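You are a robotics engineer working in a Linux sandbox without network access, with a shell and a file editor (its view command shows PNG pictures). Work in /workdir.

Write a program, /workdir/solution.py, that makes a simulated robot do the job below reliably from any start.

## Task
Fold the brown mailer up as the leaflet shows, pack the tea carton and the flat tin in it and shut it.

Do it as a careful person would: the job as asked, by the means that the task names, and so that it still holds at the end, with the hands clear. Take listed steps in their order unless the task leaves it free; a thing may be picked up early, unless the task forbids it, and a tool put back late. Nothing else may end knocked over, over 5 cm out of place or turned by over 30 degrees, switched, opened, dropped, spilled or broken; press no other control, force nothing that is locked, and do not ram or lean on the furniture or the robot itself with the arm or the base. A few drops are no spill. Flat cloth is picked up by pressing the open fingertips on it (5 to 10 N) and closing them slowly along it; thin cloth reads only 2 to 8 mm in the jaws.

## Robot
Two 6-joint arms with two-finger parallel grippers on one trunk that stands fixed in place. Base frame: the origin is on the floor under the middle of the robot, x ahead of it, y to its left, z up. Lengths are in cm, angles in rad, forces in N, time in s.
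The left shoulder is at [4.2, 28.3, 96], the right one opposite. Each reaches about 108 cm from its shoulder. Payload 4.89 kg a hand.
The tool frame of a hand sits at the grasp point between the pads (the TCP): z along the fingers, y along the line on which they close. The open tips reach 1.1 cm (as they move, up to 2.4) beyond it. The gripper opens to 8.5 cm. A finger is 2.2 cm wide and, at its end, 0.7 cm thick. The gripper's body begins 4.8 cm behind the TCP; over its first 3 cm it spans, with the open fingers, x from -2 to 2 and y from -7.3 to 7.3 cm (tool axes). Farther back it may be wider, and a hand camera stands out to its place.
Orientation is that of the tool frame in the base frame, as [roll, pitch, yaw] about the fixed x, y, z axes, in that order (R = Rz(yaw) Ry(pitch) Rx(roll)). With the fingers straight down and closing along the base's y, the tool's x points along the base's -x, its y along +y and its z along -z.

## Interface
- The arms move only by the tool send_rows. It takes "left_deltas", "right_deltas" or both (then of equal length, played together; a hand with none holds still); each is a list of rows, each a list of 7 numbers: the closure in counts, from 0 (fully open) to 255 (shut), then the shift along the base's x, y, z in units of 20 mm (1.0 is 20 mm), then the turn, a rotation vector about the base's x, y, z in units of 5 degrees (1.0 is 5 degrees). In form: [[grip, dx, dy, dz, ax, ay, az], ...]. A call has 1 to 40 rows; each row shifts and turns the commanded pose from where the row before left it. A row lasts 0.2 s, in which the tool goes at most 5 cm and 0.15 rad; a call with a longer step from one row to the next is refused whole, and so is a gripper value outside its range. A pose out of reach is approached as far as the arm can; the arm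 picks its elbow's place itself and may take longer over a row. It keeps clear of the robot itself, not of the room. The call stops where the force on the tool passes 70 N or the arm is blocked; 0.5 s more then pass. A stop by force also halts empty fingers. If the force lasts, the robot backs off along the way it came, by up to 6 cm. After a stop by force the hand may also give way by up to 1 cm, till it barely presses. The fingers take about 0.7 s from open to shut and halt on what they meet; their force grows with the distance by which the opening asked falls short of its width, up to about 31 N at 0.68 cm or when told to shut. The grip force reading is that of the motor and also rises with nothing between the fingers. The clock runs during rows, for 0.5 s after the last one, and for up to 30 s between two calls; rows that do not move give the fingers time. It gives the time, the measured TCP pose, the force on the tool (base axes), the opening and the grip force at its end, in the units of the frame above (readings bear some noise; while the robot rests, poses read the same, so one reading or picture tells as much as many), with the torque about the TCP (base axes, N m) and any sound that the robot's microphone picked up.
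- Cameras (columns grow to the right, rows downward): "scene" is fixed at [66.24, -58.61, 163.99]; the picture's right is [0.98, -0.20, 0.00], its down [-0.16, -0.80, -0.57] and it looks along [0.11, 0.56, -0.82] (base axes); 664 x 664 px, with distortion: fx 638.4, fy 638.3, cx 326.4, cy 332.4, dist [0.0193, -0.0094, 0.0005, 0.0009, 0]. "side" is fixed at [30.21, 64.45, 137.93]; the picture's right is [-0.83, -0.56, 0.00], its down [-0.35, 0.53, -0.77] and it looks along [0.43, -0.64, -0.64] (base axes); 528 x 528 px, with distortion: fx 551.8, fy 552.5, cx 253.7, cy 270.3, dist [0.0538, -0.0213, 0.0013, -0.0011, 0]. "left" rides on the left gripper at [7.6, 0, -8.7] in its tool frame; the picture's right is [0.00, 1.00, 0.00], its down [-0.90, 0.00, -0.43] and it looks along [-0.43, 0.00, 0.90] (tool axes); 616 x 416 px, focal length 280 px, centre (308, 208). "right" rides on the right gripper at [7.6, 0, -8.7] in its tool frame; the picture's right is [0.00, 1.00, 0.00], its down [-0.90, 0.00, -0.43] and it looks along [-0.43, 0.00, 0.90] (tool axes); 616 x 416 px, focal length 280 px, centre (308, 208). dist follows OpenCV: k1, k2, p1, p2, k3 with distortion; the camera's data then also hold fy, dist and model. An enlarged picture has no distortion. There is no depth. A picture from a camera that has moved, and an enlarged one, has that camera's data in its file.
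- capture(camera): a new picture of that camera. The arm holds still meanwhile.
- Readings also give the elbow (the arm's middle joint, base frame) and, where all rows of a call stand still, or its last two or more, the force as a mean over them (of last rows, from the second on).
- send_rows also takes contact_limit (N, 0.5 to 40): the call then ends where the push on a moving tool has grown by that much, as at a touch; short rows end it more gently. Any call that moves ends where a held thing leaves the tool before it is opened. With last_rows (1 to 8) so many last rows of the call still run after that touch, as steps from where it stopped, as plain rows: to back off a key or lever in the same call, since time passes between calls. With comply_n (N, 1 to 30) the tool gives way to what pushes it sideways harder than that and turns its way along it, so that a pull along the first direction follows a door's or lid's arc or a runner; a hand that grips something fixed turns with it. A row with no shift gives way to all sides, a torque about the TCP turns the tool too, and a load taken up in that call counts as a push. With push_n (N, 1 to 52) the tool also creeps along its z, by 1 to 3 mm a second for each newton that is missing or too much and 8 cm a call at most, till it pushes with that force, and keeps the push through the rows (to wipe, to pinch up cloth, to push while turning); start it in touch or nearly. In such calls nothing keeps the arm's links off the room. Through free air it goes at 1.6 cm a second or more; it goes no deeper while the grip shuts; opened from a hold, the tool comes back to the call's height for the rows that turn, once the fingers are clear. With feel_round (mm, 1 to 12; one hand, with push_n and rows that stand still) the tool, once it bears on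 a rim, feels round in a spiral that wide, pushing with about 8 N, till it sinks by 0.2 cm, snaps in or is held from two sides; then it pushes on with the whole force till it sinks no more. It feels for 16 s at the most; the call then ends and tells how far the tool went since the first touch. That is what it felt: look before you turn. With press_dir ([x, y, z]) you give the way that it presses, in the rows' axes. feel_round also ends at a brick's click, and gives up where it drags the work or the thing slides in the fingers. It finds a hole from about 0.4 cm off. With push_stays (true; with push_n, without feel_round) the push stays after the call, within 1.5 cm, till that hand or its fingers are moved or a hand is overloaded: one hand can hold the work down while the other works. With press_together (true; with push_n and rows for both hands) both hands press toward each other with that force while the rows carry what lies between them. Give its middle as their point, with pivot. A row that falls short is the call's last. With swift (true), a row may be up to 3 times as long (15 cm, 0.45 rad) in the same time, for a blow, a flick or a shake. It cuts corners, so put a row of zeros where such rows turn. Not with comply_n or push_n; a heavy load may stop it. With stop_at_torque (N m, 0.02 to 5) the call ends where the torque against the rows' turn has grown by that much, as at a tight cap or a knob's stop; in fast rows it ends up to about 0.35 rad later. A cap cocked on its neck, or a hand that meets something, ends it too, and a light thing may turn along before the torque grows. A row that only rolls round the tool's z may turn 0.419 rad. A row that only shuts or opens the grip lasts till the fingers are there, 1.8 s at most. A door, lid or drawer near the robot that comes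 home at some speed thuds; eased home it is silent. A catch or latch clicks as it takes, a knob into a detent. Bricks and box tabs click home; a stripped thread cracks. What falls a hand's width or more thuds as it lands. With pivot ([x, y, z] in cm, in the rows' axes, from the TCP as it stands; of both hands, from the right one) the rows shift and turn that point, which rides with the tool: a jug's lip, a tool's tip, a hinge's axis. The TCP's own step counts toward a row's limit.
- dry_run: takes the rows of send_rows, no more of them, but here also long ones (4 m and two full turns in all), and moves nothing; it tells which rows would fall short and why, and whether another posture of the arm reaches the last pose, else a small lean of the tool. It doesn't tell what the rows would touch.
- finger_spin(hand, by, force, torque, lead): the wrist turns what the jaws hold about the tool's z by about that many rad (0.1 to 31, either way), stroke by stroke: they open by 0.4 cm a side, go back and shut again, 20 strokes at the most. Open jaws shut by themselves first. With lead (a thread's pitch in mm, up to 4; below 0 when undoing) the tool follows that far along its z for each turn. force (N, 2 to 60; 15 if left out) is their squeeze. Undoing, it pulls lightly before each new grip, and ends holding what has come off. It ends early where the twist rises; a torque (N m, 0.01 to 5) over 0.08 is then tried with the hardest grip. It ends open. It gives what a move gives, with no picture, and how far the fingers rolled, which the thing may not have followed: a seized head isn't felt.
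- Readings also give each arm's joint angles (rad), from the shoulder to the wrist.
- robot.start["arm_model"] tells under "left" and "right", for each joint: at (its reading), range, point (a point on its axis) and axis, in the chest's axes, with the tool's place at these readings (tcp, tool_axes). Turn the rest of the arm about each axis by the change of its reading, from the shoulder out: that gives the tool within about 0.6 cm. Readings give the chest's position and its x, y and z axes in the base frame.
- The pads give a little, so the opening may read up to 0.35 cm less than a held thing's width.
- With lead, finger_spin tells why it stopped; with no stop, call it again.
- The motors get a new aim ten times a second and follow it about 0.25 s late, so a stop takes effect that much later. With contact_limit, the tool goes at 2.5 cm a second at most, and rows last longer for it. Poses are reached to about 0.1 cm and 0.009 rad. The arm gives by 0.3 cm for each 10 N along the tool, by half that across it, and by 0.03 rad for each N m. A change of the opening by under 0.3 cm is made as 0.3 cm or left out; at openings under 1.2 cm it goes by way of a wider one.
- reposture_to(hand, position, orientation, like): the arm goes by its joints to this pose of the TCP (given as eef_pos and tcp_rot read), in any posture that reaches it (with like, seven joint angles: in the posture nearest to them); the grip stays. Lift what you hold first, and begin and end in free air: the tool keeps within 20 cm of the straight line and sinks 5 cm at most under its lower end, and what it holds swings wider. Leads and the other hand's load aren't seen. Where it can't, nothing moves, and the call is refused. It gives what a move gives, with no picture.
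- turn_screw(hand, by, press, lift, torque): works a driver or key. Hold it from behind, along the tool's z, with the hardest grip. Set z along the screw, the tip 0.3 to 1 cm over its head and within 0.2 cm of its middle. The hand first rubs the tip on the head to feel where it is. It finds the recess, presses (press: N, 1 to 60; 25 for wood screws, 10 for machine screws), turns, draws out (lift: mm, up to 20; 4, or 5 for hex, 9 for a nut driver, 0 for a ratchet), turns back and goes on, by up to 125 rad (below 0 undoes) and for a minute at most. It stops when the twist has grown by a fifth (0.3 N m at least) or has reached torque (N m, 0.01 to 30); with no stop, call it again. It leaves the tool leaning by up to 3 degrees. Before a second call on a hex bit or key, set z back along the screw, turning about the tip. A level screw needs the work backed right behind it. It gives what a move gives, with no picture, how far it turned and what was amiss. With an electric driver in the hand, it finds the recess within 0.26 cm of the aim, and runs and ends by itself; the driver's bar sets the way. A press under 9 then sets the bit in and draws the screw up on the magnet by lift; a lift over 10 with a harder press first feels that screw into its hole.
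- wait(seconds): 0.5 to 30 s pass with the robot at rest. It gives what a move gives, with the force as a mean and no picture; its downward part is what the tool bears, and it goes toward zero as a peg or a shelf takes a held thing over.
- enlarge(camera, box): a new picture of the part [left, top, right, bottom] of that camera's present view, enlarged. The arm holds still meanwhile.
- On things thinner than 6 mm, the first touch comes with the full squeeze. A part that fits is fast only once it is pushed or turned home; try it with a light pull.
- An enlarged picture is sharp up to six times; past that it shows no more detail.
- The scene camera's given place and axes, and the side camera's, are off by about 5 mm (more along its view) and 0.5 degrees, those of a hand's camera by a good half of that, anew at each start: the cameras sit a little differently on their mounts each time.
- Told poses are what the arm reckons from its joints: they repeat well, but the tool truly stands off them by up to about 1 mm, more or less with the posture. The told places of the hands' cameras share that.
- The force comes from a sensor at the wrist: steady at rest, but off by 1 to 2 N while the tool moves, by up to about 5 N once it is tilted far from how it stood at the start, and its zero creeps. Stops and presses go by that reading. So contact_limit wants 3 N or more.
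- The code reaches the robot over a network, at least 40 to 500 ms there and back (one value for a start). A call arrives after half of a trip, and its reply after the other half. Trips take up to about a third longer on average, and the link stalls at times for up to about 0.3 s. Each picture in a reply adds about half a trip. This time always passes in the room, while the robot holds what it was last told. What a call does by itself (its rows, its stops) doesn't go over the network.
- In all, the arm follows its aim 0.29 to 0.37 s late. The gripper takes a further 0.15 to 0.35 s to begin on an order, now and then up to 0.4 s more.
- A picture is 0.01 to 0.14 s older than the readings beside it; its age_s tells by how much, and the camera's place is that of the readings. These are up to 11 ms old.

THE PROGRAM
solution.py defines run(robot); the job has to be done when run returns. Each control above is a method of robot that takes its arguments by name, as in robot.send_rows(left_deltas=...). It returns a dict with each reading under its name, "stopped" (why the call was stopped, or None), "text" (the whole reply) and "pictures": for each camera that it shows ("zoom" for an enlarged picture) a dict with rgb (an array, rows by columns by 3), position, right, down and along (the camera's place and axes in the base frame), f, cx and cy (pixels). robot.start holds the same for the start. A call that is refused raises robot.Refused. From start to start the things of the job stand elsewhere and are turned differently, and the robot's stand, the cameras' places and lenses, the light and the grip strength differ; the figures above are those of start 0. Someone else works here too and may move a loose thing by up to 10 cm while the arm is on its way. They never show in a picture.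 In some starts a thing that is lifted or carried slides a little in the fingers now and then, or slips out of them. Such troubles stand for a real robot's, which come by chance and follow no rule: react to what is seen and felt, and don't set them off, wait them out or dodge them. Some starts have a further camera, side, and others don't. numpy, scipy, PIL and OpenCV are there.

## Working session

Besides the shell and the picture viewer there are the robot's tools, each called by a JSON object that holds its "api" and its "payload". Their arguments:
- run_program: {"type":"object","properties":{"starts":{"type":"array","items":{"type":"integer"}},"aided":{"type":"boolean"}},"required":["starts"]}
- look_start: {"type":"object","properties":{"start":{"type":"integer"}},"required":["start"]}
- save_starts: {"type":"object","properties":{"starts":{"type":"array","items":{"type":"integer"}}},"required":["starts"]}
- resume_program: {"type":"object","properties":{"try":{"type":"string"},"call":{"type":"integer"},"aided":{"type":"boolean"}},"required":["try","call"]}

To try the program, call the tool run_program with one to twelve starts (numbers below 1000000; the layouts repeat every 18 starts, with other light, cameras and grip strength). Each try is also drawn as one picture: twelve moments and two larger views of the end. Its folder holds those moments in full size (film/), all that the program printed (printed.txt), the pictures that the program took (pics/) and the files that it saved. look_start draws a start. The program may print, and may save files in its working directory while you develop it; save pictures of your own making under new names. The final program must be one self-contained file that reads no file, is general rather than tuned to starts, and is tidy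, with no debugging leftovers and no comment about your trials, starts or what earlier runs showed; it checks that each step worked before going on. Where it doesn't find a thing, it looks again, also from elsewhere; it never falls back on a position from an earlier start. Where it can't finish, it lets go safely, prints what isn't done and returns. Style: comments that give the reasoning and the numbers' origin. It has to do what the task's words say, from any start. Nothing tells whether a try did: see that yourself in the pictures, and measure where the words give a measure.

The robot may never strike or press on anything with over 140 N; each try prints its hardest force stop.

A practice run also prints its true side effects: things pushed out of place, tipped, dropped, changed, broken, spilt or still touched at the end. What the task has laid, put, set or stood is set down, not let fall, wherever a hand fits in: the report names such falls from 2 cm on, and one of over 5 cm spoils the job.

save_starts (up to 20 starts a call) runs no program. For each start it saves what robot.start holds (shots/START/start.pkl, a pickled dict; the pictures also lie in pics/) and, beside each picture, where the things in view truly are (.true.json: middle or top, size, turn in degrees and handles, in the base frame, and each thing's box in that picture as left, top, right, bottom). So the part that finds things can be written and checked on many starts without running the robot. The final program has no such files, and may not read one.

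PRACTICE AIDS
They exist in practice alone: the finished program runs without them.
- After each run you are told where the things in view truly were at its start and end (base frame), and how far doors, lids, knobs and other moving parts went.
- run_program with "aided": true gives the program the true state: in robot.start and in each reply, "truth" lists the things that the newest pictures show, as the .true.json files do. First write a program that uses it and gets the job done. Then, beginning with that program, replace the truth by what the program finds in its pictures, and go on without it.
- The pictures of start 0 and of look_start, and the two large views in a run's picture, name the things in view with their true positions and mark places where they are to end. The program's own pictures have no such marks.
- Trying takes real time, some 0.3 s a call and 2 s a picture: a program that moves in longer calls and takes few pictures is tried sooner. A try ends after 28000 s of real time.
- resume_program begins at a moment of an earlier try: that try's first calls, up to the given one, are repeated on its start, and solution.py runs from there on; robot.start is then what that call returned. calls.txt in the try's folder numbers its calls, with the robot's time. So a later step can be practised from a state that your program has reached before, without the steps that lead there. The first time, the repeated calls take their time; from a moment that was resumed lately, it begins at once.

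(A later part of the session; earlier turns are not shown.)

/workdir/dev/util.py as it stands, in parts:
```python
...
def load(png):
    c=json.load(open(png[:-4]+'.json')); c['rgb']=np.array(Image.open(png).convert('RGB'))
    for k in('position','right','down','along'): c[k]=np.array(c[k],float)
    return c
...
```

View /workdir/pics/body.png

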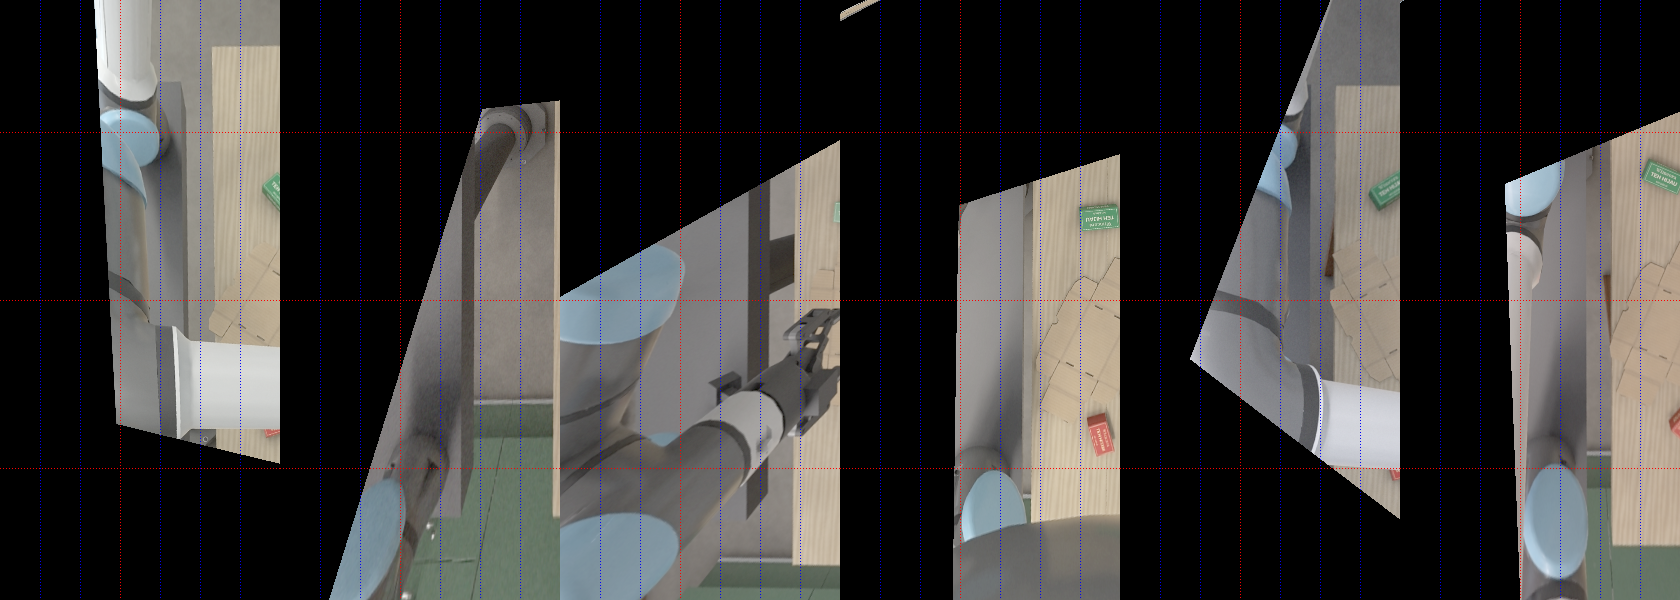

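```bash
cd /workdir; ls -la . dev runs pics; cat dev/lib0.py; cat dev/util.py
```

```text
.:
total 36
drwxr-xr-x  7 agent agent 4096 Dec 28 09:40 .
drwxr-xr-x 22 root  root  4096 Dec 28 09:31 ..
drwxr-xr-x  2 agent agent 4096 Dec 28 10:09 dev
drwxr-xr-x  2 agent agent 4096 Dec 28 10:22 pics
drwxr-xr-x 10 agent agent 4096 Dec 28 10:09 runs
drwxr-xr-x 20 agent agent 4096 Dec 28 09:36 shots
-rw-r--r--  1 agent agent 5604 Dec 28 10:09 solution.py
drwxr-xr-x  3 agent agent 4096 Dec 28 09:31 start0

dev:
total 40
drwxr-xr-x 2 agent agent 4096 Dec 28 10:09 .
drwxr-xr-x 7 agent agent 4096 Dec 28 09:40 ..
-rw-r--r-- 1 agent agent  911 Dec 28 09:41 e1.py
-rw-r--r-- 1 agent agent 2140 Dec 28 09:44 e2.py
-rw-r--r-- 1 agent agent 1757 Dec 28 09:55 e3.py
-rw-r--r-- 1 agent agent 1620 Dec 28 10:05 e4.py
-rw-r--r-- 1 agent agent 1172 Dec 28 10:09 e5.py
-rw-r--r-- 1 agent agent 4432 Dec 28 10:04 lib0.py
-rw-r--r-- 1 agent agent 1098 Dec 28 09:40 util.py

pics:
total 16176
drwxr-xr-x 2 agent agent    4096 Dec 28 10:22 .
drwxr-xr-x 7 agent agent    4096 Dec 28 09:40 ..
-rw-r--r-- 1 agent agent 3093904 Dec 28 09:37 all0.png
-rw-r--r-- 1 agent agent 2939488 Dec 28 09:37 all1.png
-rw-r--r-- 1 agent agent 2710728 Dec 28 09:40 blank.png
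-rw-r--r-- 1 agent agent  626475 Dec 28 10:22 body.png
-rw-r--r-- 1 agent agent 2120212 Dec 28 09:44 grip.png
-rw-r--r-- 1 agent agent 2652529 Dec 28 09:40 leaflet.png
-rw-r--r-- 1 agent agent 2402937 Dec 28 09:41 tops.png

runs:
total 40
drwxr-xr-x 10 agent agent 4096 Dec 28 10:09 .
drwxr-xr-x  7 agent agent 4096 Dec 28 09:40 ..
drwxr-xr-x  4 agent agent 4096 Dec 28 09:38 002_start0
drwxr-xr-x  4 agent agent 4096 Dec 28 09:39 003_start0
drwxr-xr-x  4 agent agent 4096 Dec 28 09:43 004_start0
drwxr-xr-x  4 agent agent 4096 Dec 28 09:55 005_start6
drwxr-xr-x  4 agent agent 4096 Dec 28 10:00 006_start6
drwxr-xr-x  4 agent agent 4096 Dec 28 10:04 007_start11
drwxr-xr-x  4 agent agent 4096 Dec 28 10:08 008_start11
drwxr-xr-x  3 agent agent 4096 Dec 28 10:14 009_start11
import time, json, pickle
import numpy as np, cv2
from scipy.spatial.transform import Rotation as Rot
np.set_printoptions(precision=2,suppress=True,linewidth=200)
H=('left','right')
def unit(v): v=np.asarray(v,float); return v/np.linalg.norm(v)
def frame(z,y=None,x=None):
    z=unit(z)
    if y is not None:
        y=unit(np.asarray(y,float)-z*np.dot(y,z)); x=np.cross(y,z)
    else:
        x=unit(np.asarray(x,float)-z*np.dot(x,z)); y=np.cross(z,x)
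    return np.c_[x,y,z]
def rot(axis,deg): return Rot.from_rotvec(unit(axis)*np.radians(deg)).as_matrix()
class Rig:
    def __init__(s,robot):
        s.robot=robot; s.r=robot.start; s.truth={}; s.note(robot.start)
        s.grip={h:(0 if s.r[h+'_width']>8.3 else 255 if s.r[h+'_width']<0.5 else int(255*(1-s.r[h+'_width']/8.5))) for h in H}
        s.cmd={h:s.pose(h) for h in H}; s.n=0
    def note(s,r):
        if 'left_eef_pos' in r: s.r=r
        s.now={t['name'].replace('brown mailer ',''):t for t in r.get('truth',[])}
        s.truth.update(s.now)
    def pose(s,h): return np.array(s.r[h+'_eef_pos']),Rot.from_euler('xyz',s.r[h+'_tcp_rot']).as_matrix()
    def force(s,h): return np.array(s.r[h+'_force'])
    def sync(s,h=None):
        for k in ([h] if h else H): s.cmd[k]=s.pose(k)
    def go(s,left=None,right=None,v=3.0,w=0.12,hold=0,**kw):
        """paths: lists of (p,R[,grip]); equal length or None"""
        paths={h:p for h,p in zip(H,(left,right)) if p is not None}
        paths={h:([p] if isinstance(p,tuple) else p) for h,p in paths.items()}
        N=max(len(p) for p in paths.values())
        rows={h:[] for h in paths}; cur={h:s.cmd[h] for h in paths}
        for i in range(N):
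            d={}; n=1
            for h,p in paths.items():
                t=p[min(i,len(p)-1)]
                if len(t)>2 and t[2] is not None: s.grip[h]=t[2]
                P=cur[h][0] if t[0] is None else np.asarray(t[0],float); R=cur[h][1] if t[1] is None else t[1]
                dp=P-cur[h][0]; dr=Rot.from_matrix(R@cur[h][1].T).as_rotvec()
                d[h]=(dp,dr); cur[h]=(P,R)
                n=max(n,int(np.ceil(np.linalg.norm(dp)/v-1e-6)),int(np.ceil(np.linalg.norm(dr)/w-1e-6)))
            for h in paths:
                rows[h]+=[[int(s.grip[h]),*map(float,d[h][0]/n/2),*map(float,np.degrees(d[h][1])/n/5)]]*n
        for h in paths: rows[h]+=[[int(s.grip[h]),0,0,0,0,0,0]]*hold
        M=len(rows[h])
        for a in range(0,M,40):
            r=s.robot.send_rows(**{h+'_deltas':rows[h][a:a+40] for h in paths},**kw); s.note(r); s.n+=1
            extra=[l for l in r['text'].split('\n') if not l.startswith(('clock','left_','right_','chest','left joints','right joints'))]
            if extra: print('TEXT',extra)
            if r['stopped']:
                print('STOP',r['stopped'])
                for h in paths: s.sync(h)
                return r
        s.cmd.update(cur)
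        for h in paths:
            e=np.linalg.norm(s.pose(h)[0]-s.cmd[h][0])
            if e>0.9 and 'push_n' not in kw: print('SHORT',h,s.pose(h)[0]-s.cmd[h][0],s.r[h+'_joint angles']); s.sync(h)
        if 'push_n' in kw:
            for h in paths: s.sync(h)
        return r
    def snap(s,cam,P=None,rad=20):
        if P is None: r=s.robot.capture(camera=cam); s.note(r); return r['pictures'][cam]
        c=s.robot.start['pictures'].get(cam) if 'pictures' in s.robot.start else None
        if c is None or cam in H:
            c=s.__dict__.get('c_'+cam) if cam not in H else None
            c=c or s.snap(cam); s.__dict__['c_'+cam]=c
        d=np.asarray(P)-c['position']; z=d@c['along']; u=c['f']*(d@c['right'])/z+c['cx']; v=c['f']*(d@c['down'])/z+c['cy']; k=c['f']*rad/z
        hh,ww=c['rgb'].shape[:2]
        r=s.robot.enlarge(camera=cam,box=[int(max(0,u-k)),int(max(0,v-k)),int(min(ww,u+k)),int(min(hh,v+k))]); s.note(r); return r['pictures']['zoom']
    def angles(s):
        sh=lambda n:''.join(w[0] for w in n.split()).upper()
        return ' '.join(f"{sh(n)}={t['now']:.0f}" for n,t in sorted(s.now.items()) if 'now' in t and abs(t['now'])>=0.5)
    def boxframe(s):
        T=s.truth; m=T['brown mailer']; a=np.radians(m['yaw']+90)
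        if 'left outer wall' in s.now and 'right outer wall' in s.now:
            d=np.array(T['left outer wall']['pivot'])-T['right outer wall']['pivot']; a2=np.arctan2(-d[0],d[1]); a=(a+2*a2)/3 if abs(a-a2)<0.03 else a2
        O=np.array([*m['centre'][:2],74.0]); return O,rot([0,0,1],np.degrees(a))
import json,glob,numpy as np,cv2
from PIL import Image
def load(png):
    c=json.load(open(png[:-4]+'.json')); c['rgb']=np.array(Image.open(png).convert('RGB'))
    for k in('position','right','down','along'): c[k]=np.array(c[k],float)
    return c
def proj(c,P):
    d=np.asarray(P,float)-c['position']
    z=d@c['along']; x=d@c['right']/z; y=d@c['down']/z
    if 'dist' in c:
        k1,k2,p1,p2,k3=c['dist']; r=x*x+y*y; g=1+k1*r+k2*r*r+k3*r**3
        x,y=x*g+2*p1*x*y+p2*(r+2*x*x), y*g+p1*(r+2*y*y)+2*p2*x*y
    return np.stack([c['f']*x+c['cx'],c.get('fy',c['f'])*y+c['cy']],-1)
def rect(cs,O,U,V,w,h,res):
    u,v=np.meshgrid(np.arange(w)*res,np.arange(h)*res)
    P=np.asarray(O)+u[...,None]*np.asarray(U)+v[...,None]*np.asarray(V)
    out=np.zeros((h,w,3),np.uint8); best=np.zeros((h,w))
    for c in cs:
        q=proj(c,P).astype(np.float32); H,W=c['rgb'].shape[:2]
        m=np.minimum(np.minimum(q[...,0],W-1-q[...,0]),np.minimum(q[...,1],H-1-q[...,1]))
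        im=cv2.remap(c['rgb'],q[...,0]-.5,q[...,1]-.5,cv2.INTER_LINEAR)
        s=m>best; out[s]=im[s]; best[s]=m[s]
    return out
```

View /workdir/pics/leaflet.png

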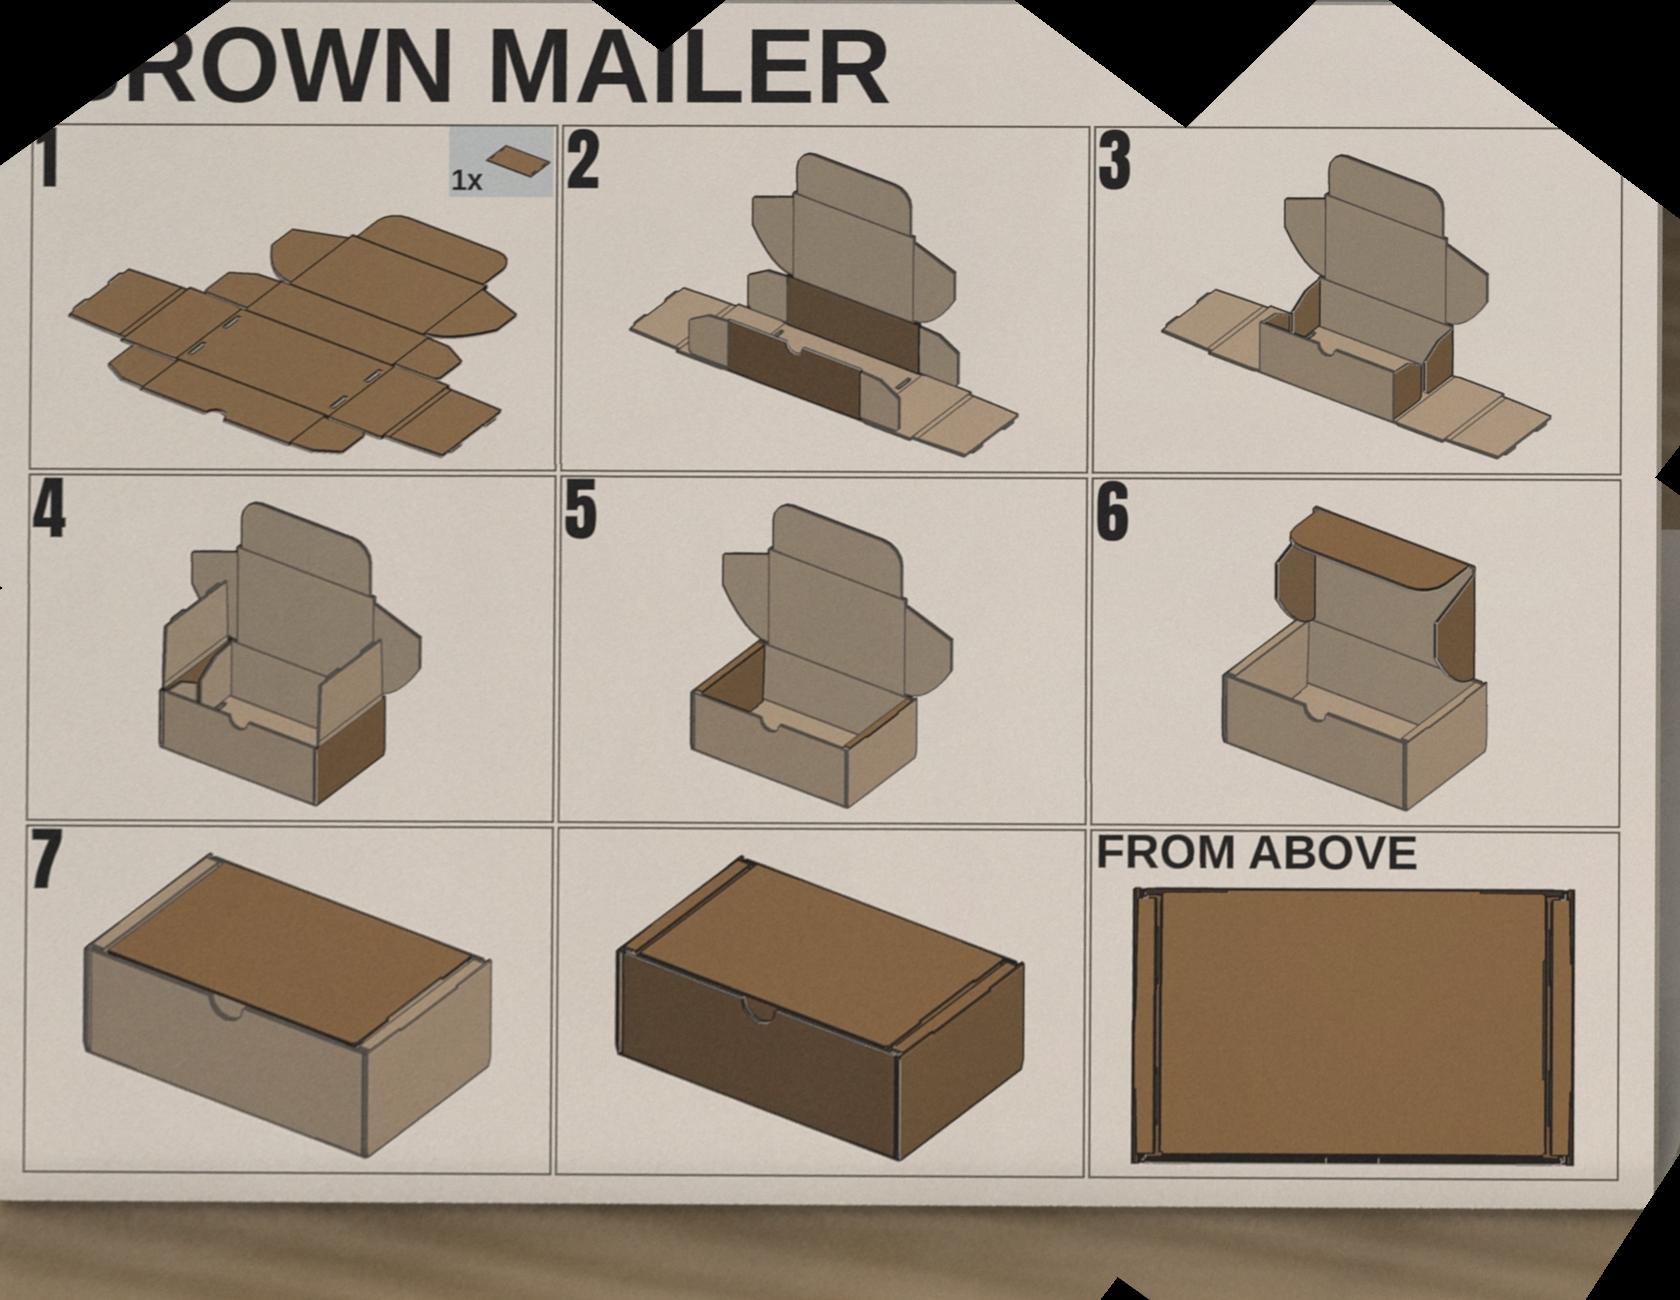

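View /workdir/pics/blank.png

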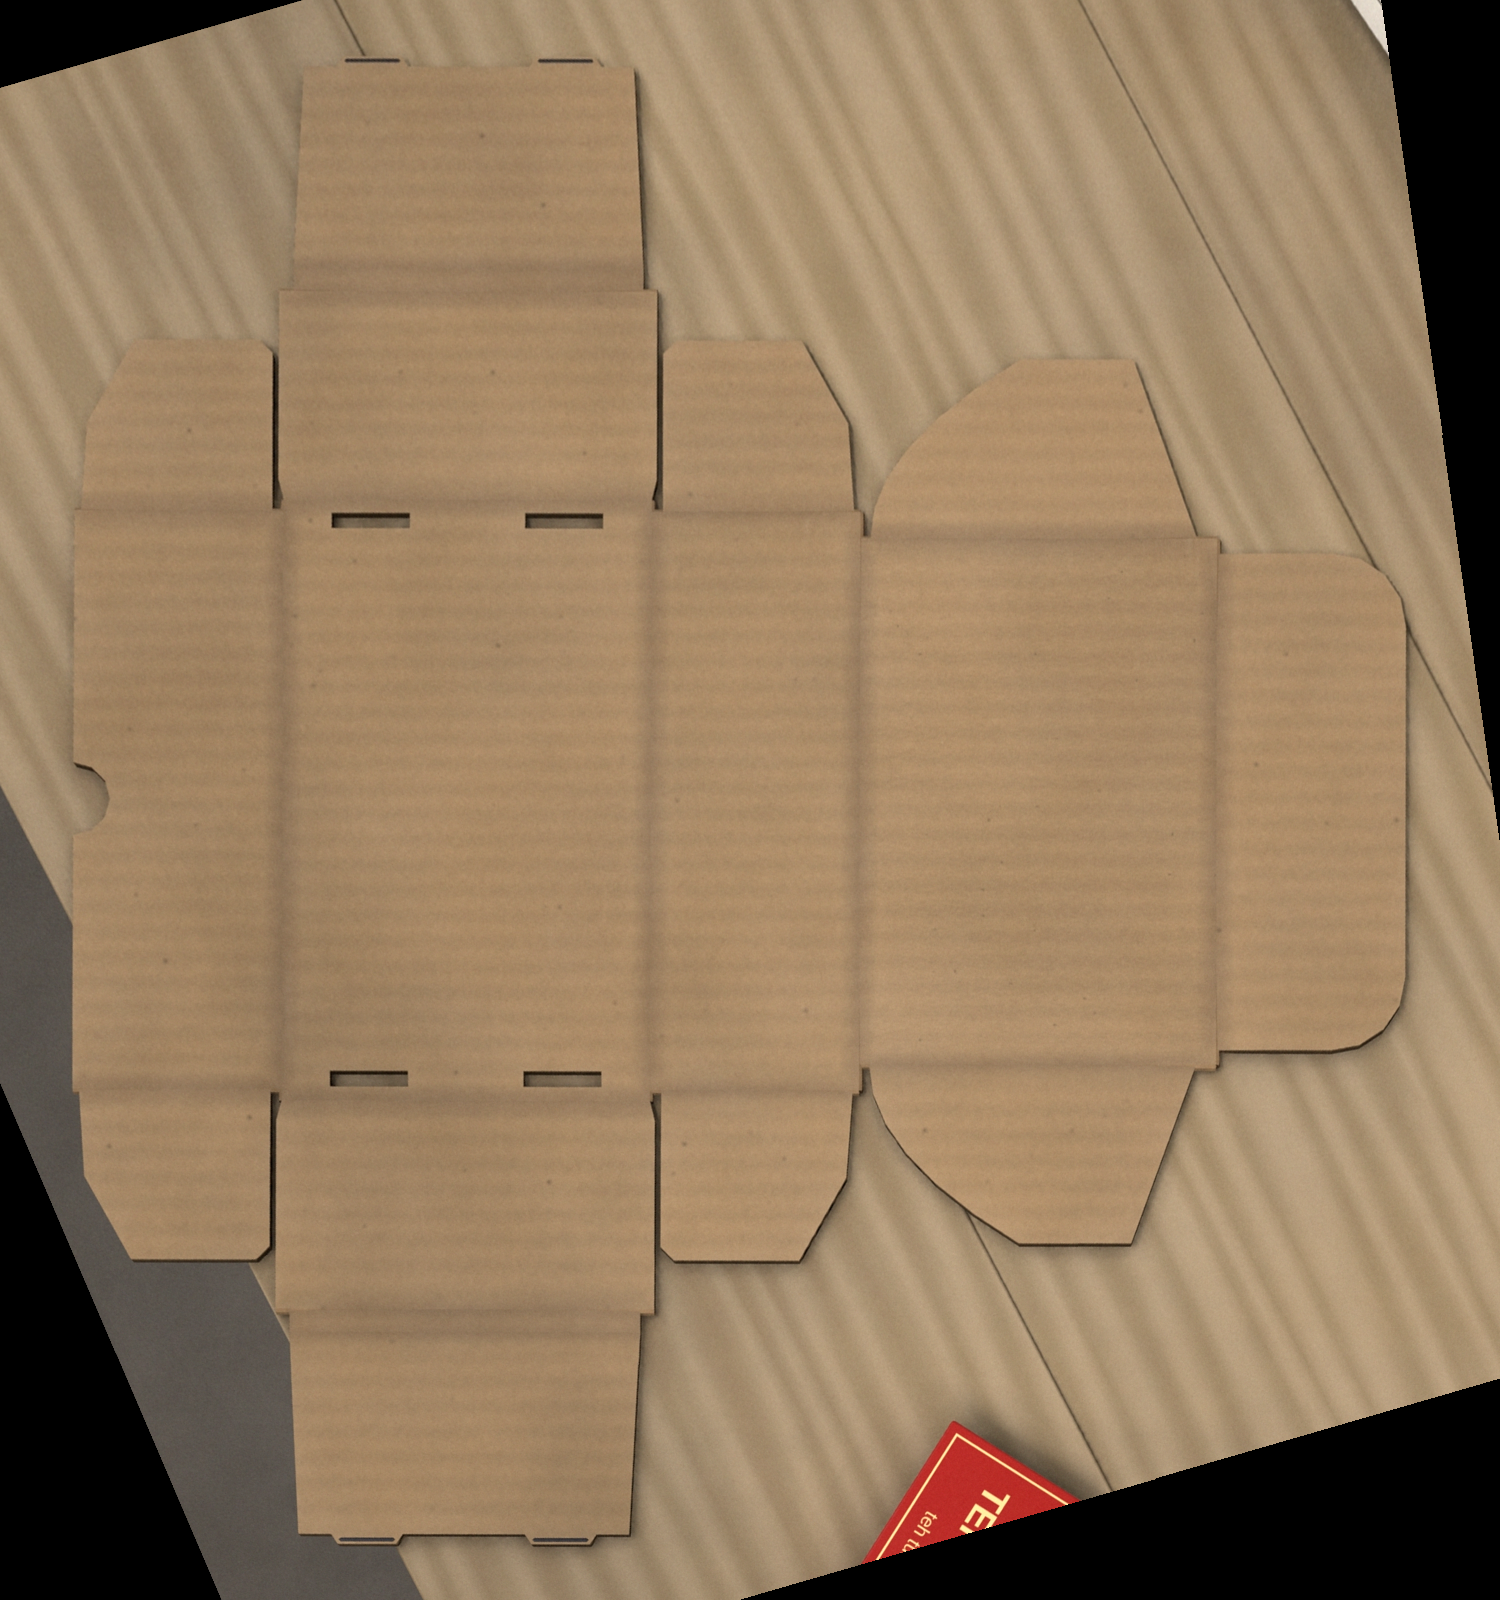

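```bash
cd /workdir; cat dev/e4.py dev/e5.py; cat runs/008_start11/printed.txt | head -40; python -c "
import json
t=json.load(open('shots/11/pics/000_scene.true.json'))
print(type(t))
for x in (t if isinstance(t,list) else t['things']): print(x)
"
```

```text
def run(robot):
    g=Rig(robot); O,B=g.boxframe(); t0=time.time()
    W=lambda p:O+B@np.asarray(p,float)
    D=frame([0,0,-1],y=[0,1,0])
    def at(p,R,t=(0,0,2.42)): return (W(p)-B@R@np.array(t),B@R)
    def loc(h,t=(0,0,2.42)):
        p,R=g.pose(h); return B.T@(p+R@np.array(t)-O)
    def rep(tag,h='right',t=(-1.1,0,2.42)): print(f"{time.time()-t0:.0f}/{g.r['clock']:.0f}",tag,loc(h,t),'F',B.T@g.force(h),'T',(B.T@np.array(g.r[h+'_ft_torque']))[1].round(2),'FL',B.T@g.force('left'),g.angles(),g.truth['brown mailer']['centre'],g.truth['brown mailer']['yaw'],g.truth['brown mailer']['tilt'])
    RL=rot([0,1,0],25)@D; TL=(-1.1,0,1.1); T=(-1.1,0,2.42); RR=rot([0,1,0],-32)@D
    g.go(left=at([2,0,20],RL,TL)+(0,),right=at([-18,-3,20],RR,T)+(255,),v=4.5)
    print(robot.dry_run(right_deltas=[[255,0,0,0,*(B@[0,-23/5,0])],[255,0,0,-5,0,0,0],[255,0,0,-5.5,0,0,0]])['text'])
    g.go(left=at([2,0,0.8],RL,TL),right=at([-18,-3,0],RR,T),v=4); rep('b')
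    g.go(left=[at([2,0,0.0],RL,TL),at([-2,0,0.0],RL,TL),at([-2,0,-0.3],RL,TL)],v=0.5,hold=2); rep('drag','left',TL)
    O=np.array([*g.truth['brown mailer']['centre'][:2],74.0])
    def pt(a,r):
        a=np.radians(a); return [-5.55-r*np.cos(a)-0.15*np.sin(a),-3,0.15+r*np.sin(a)-0.15*np.cos(a)]
    P=lambda a:at(pt(a,5.3),RR,T)
    g.go(right=P(-4),v=2,hold=3); rep('below')
    prev=-4
    for a in (10,20,45,20,70,90,80,45,90,110,70):
        n=int(abs(a-prev)/12)+1
        g.go(right=[P(b) for b in np.linspace(prev,a,n+1)[1:]],v=1.5,hold=5); rep(f'to {a}'); prev=a
    g.snap('scene',W([-5,0,3]),15); rep('snap')
    g.note(robot.wait(seconds=5)); rep('waited')
def run(robot):
    g=Rig(robot); O,B=g.boxframe(); t0=time.time()
    W=lambda p:O+B@np.asarray(p,float)
    D=frame([0,0,-1],y=[0,1,0])
    def at(p,R,t=(0,0,2.42)): return (W(p)-B@R@np.array(t),B@R)
    def loc(h,t=(0,0,2.42)):
        p,R=g.pose(h); return B.T@(p+R@np.array(t)-O)
    def rep(tag,h='right',t=(0,0,2.42)): print(f"{time.time()-t0:.0f}/{g.r['clock']:.0f}",tag,loc(h,t),'F',B.T@g.force(h),'FL',B.T@g.force('left'),g.angles(),g.truth['brown mailer']['centre'],g.truth['brown mailer']['tilt'])
    RL=rot([0,1,0],25)@D; TL=(-1.1,0,1.1); RR=rot([0,1,0],-32)@D
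    def P(a,r=4.8):
        a=np.radians(a); d=np.array([-np.cos(a),0,np.sin(a)]); n=np.array([-np.sin(a),0,-np.cos(a)])
        return at(np.array([-5.55,-3,0.15])+r*d+n*(0.15+1.1*abs(RR[:,0]@n)),RR)
    def sweep(a,b):
        n=int(abs(a-b)/15)+1
        g.go(right=[P(c) for c in np.linspace(a,b,n+1)[1:]],v=2,hold=3); rep(f'to {b}')
    g.go(left=[at([1.5,0,0.7],RL,TL),at([4,0,0.7],RL,TL),at([4,0,-0.1],RL,TL)],right=P(40),v=1,hold=2); rep('free')
    sweep(40,130); sweep(130,55); sweep(55,150); sweep(150,70); sweep(70,172); sweep(172,80)
    g.note(robot.wait(seconds=10)); rep('waited')
right hand would fall short: row 3 (row 3: the arm would meet the robot's body; short by 6.0 cm and 0.0 rad; no clear posture reaches the last pose from here; it does with the tool turned by [-0.035, 0.262, 0.0] rad about the base axes)
9/4 b [-18.02  -3.05   0.02] F [-0.21  0.73  1.  ] T 0.02 FL [-0.29 -0.67  1.  ]  [58.9, -9.8, 74.1] -83.0 0
27/8 drag [-1.77 -0.    0.22] F [ 2.95  0.23 12.9 ] T -0.18 FL [ 2.95  0.23 12.9 ]  [55.6, -10.3, 74.1] -82.0 0
35/9 below [-11.11  -3.07  -0.41] F [-6.74 -0.67  1.1 ] T 0.18 FL [ 4.61 -0.18 11.8 ] FW=4 [55.7, -10.3, 74.1] -82.0 0
41/12 to 10 [-10.95  -3.04   0.79] F [-2.98 -2.04 -2.4 ] T 0.17 FL [ 4.24  0.07 12.7 ] FW=14 [55.7, -10.3, 74.2] -82.0 0
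47/13 to 20 [-10.75  -3.05   1.7 ] F [-3.05 -1.83 -2.6 ] T 0.13 FL [ 4.47  0.25 13.6 ] BW=1 FW=21 [55.7, -10.3, 74.2] -82.0 1
54/16 to 45 [-9.52 -2.98  3.76] F [-1.6  0.1 -2.8] T 0.1 FL [ 4.25  0.17 13.2 ] BW=1 FW=43 [55.7, -10.3, 74.2] -82.0 1
60/18 to 20 [-10.65  -2.99   1.89] F [-0.63 -0.22  0.2 ] T 0.1 FL [ 4.34  0.06 12.2 ] FW=25 [55.7, -10.3, 74.1] -82.0 0
71/21 to 70 [-7.57 -3.03  5.14] F [-2.75  1.35 -1.2 ] T 0.14 FL [ 4.53 -0.06 12.5 ] FW=68 [55.7, -10.3, 74.1] -82.0 0
80/23 to 90 [-5.79 -3.01  5.54] F [-3.13  0.8  -0.5 ] T 0.07 FL [ 4.13 -0.02 12.2 ] FW=87 [55.7, -10.3, 74.1] -82.0 0
87/25 to 80 [-6.67 -3.    5.4 ] F [-1.5   0.09  0.8 ] T 0.13 FL [ 4.34  0.06 12.4 ] FW=78 [55.7, -10.3, 74.1] -82.0 0
96/27 to 45 [-9.45 -3.    3.85] F [0.43 0.25 0.4 ] T 0.1 FL [ 4.25  0.17 12.3 ] FW=46 [55.7, -10.3, 74.1] -82.0 0
107/30 to 90 [-5.8  -3.05  5.49] F [-2.89  0.26  0.5 ] T 0.07 FL [ 4.04  0.1  12.3 ] FW=87 [55.7, -10.3, 74.1] -82.0 0
116/32 to 110 [-3.95 -3.04  5.25] F [-2.89  1.87  2.2 ] T 0.04 FL [ 4.01 -0.2  12.4 ] FW=107 [55.7, -10.3, 74.1] -82.0 0
126/34 to 70 [-7.54 -3.03  5.19] F [ 0.2  -0.02  1.  ] T 0.18 FL [ 3.97  0.31 11.5 ] FW=68 [55.7, -10.3, 74.1] -82.0 0
128/34 snap [-7.54 -3.03  5.19] F [ 0.2  -0.02  1.  ] T 0.18 FL [ 3.97  0.31 11.5 ] FW=68 [55.7, -10.3, 74.1] -82.0 0
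144/40 waited [-7.54 -3.03  5.19] F [0.22 0.17 1.  ] T 0.19 FL [ 3.76  0.23 11.6 ] FW=68 [55.7, -10.3, 74.1] -82.0 0
<class 'dict'>
{'name': 'brown mailer', 'centre': [58.9, -9.8, 74.1], 'size': [18.1, 11.1, 0.3], 'yaw': -83.0, 'tilt': 0, 'foot_top_z': [74.0, 74.3], 'box': [223, 368, 396, 485]}
{'name': 'tea carton', 'centre': [68.1, 33.9, 75.0], 'size': [10.0, 5.4, 2.0], 'yaw': 32.0, 'tilt': 0, 'foot_top_z': [74.0, 76.0], 'box': [144, 234, 202, 279]}
{'name': 'brown mailer inside', 'top': [59.3, -9.7, 74.3], 'size': [13.7, 8.4], 'yaw': -83.0}
{'name': 'flat tin', 'centre': [63.4, -38.1, 74.9], 'size': [8.0, 5.0, 1.9], 'yaw': 90.0, 'tilt': 0, 'foot_top_z': [74.0, 75.9], 'box': [478, 498, 574, 582]}
{'name': 'brown mailer left inner wall', 'centre': [56.5, 9.3, 74.1], 'handles': [[56.2, 11.6, 74.1]], 'moves': 'turns', 'axis': [0.99, 0.13, 0.0], 'pivot': [56.9, 6.2, 74.1], 'now': 0.0, 'shut_open': [90.0, 0.0], 'box': [159, 332, 246, 388]}
{'name': 'brown mailer left wall top', 'centre': [56.9, 5.9, 74.1], 'moves': 'turns', 'axis': [0.99, 0.13, 0.0], 'pivot': [57.0, 5.5, 74.1], 'now': 0.0, 'shut_open': [90.0, 0.0], 'box': [188, 349, 250, 390]}
{'name': 'brown mailer left back ear', 'centre': [66.0, 2.4, 74.1], 'handles': [[65.4, 4.3, 74.1]], 'moves': 'turns', 'axis': [0.99, 0.13, 0.0], 'pivot': [66.5, 0.0, 74.1], 'now': 0.0, 'shut_open': [90.0, 0.0], 'box': [263, 339, 317, 369]}
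{'name': 'brown mailer left outer wall', 'centre': [57.4, 2.4, 74.1], 'moves': 'turns', 'axis': [0.99, 0.13, 0.0], 'pivot': [57.8, -0.7, 74.1], 'now': -0.0, 'shut_open': [90.0, 0.0], 'box': [189, 350, 285, 412]}
{'name': 'brown mailer left lid wing', 'centre': [74.8, 2.6, 74.1], 'handles': [[75.6, 5.0, 74.1]], 'moves': 'turns', 'axis': [0.99, 0.13, 0.0], 'pivot': [74.9, 0.3, 74.1], 'now': 0.0, 'shut_open': [90.0, 0.0], 'box': [313, 310, 367, 350]}
{'name': 'brown mailer right inner wall', 'centre': [61.3, -28.8, 74.1], 'handles': [[61.6, -31.1, 74.1]], 'moves': 'turns', 'axis': [-0.99, -0.13, 0.0], 'pivot': [60.9, -25.7, 74.1], 'now': 0.0, 'shut_open': [90.0, 0.0], 'box': [388, 460, 488, 546]}
{'name': 'brown mailer left front ear', 'centre': [49.0, 0.3, 74.1], 'handles': [[49.2, 2.2, 74.1]], 'moves': 'turns', 'axis': [0.99, 0.13, 0.0], 'pivot': [49.1, -2.2, 74.1], 'now': -0.0, 'shut_open': [90.0, 0.0], 'box': [170, 398, 224, 439]}
{'name': 'brown mailer right wall top', 'centre': [60.9, -25.4, 74.1], 'moves': 'turns', 'axis': [-0.99, -0.13, 0.0], 'pivot': [60.9, -25.0, 74.1], 'now': 0.0, 'shut_open': [90.0, 0.0], 'box': [384, 457, 443, 516]}
{'name': 'brown mailer right outer wall', 'centre': [60.5, -21.9, 74.1], 'moves': 'turns', 'axis': [-0.99, -0.13, 0.0], 'pivot': [60.1, -18.8, 74.1], 'now': -0.0, 'shut_open': [90.0, 0.0], 'box': [335, 431, 442, 515]}
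{'name': 'brown mailer back wall', 'centre': [67.6, -8.7, 74.1], 'moves': 'turns', 'axis': [0.13, -0.99, 0.0], 'pivot': [64.4, -9.1, 74.1], 'now': -0.0, 'shut_open': [90.0, 0.0], 'box': [286, 348, 424, 430]}
{'name': 'brown mailer right back ear', 'centre': [68.8, -19.8, 74.1], 'handles': [[68.7, -21.7, 74.1]], 'moves': 'turns', 'axis': [-0.99, -0.13, 0.0], 'pivot': [68.7, -17.3, 74.1], 'now': 0.0, 'shut_open': [90.0, 0.0], 'box': [395, 404, 451, 448]}
{'name': 'brown mailer right front ear', 'centre': [51.8, -21.9, 74.1], 'handles': [[52.5, -23.8, 74.1]], 'moves': 'turns', 'axis': [-0.99, -0.13, 0.0], 'pivot': [51.3, -19.5, 74.1], 'now': -0.0, 'shut_open': [90.0, 0.0], 'box': [298, 484, 366, 533]}
```

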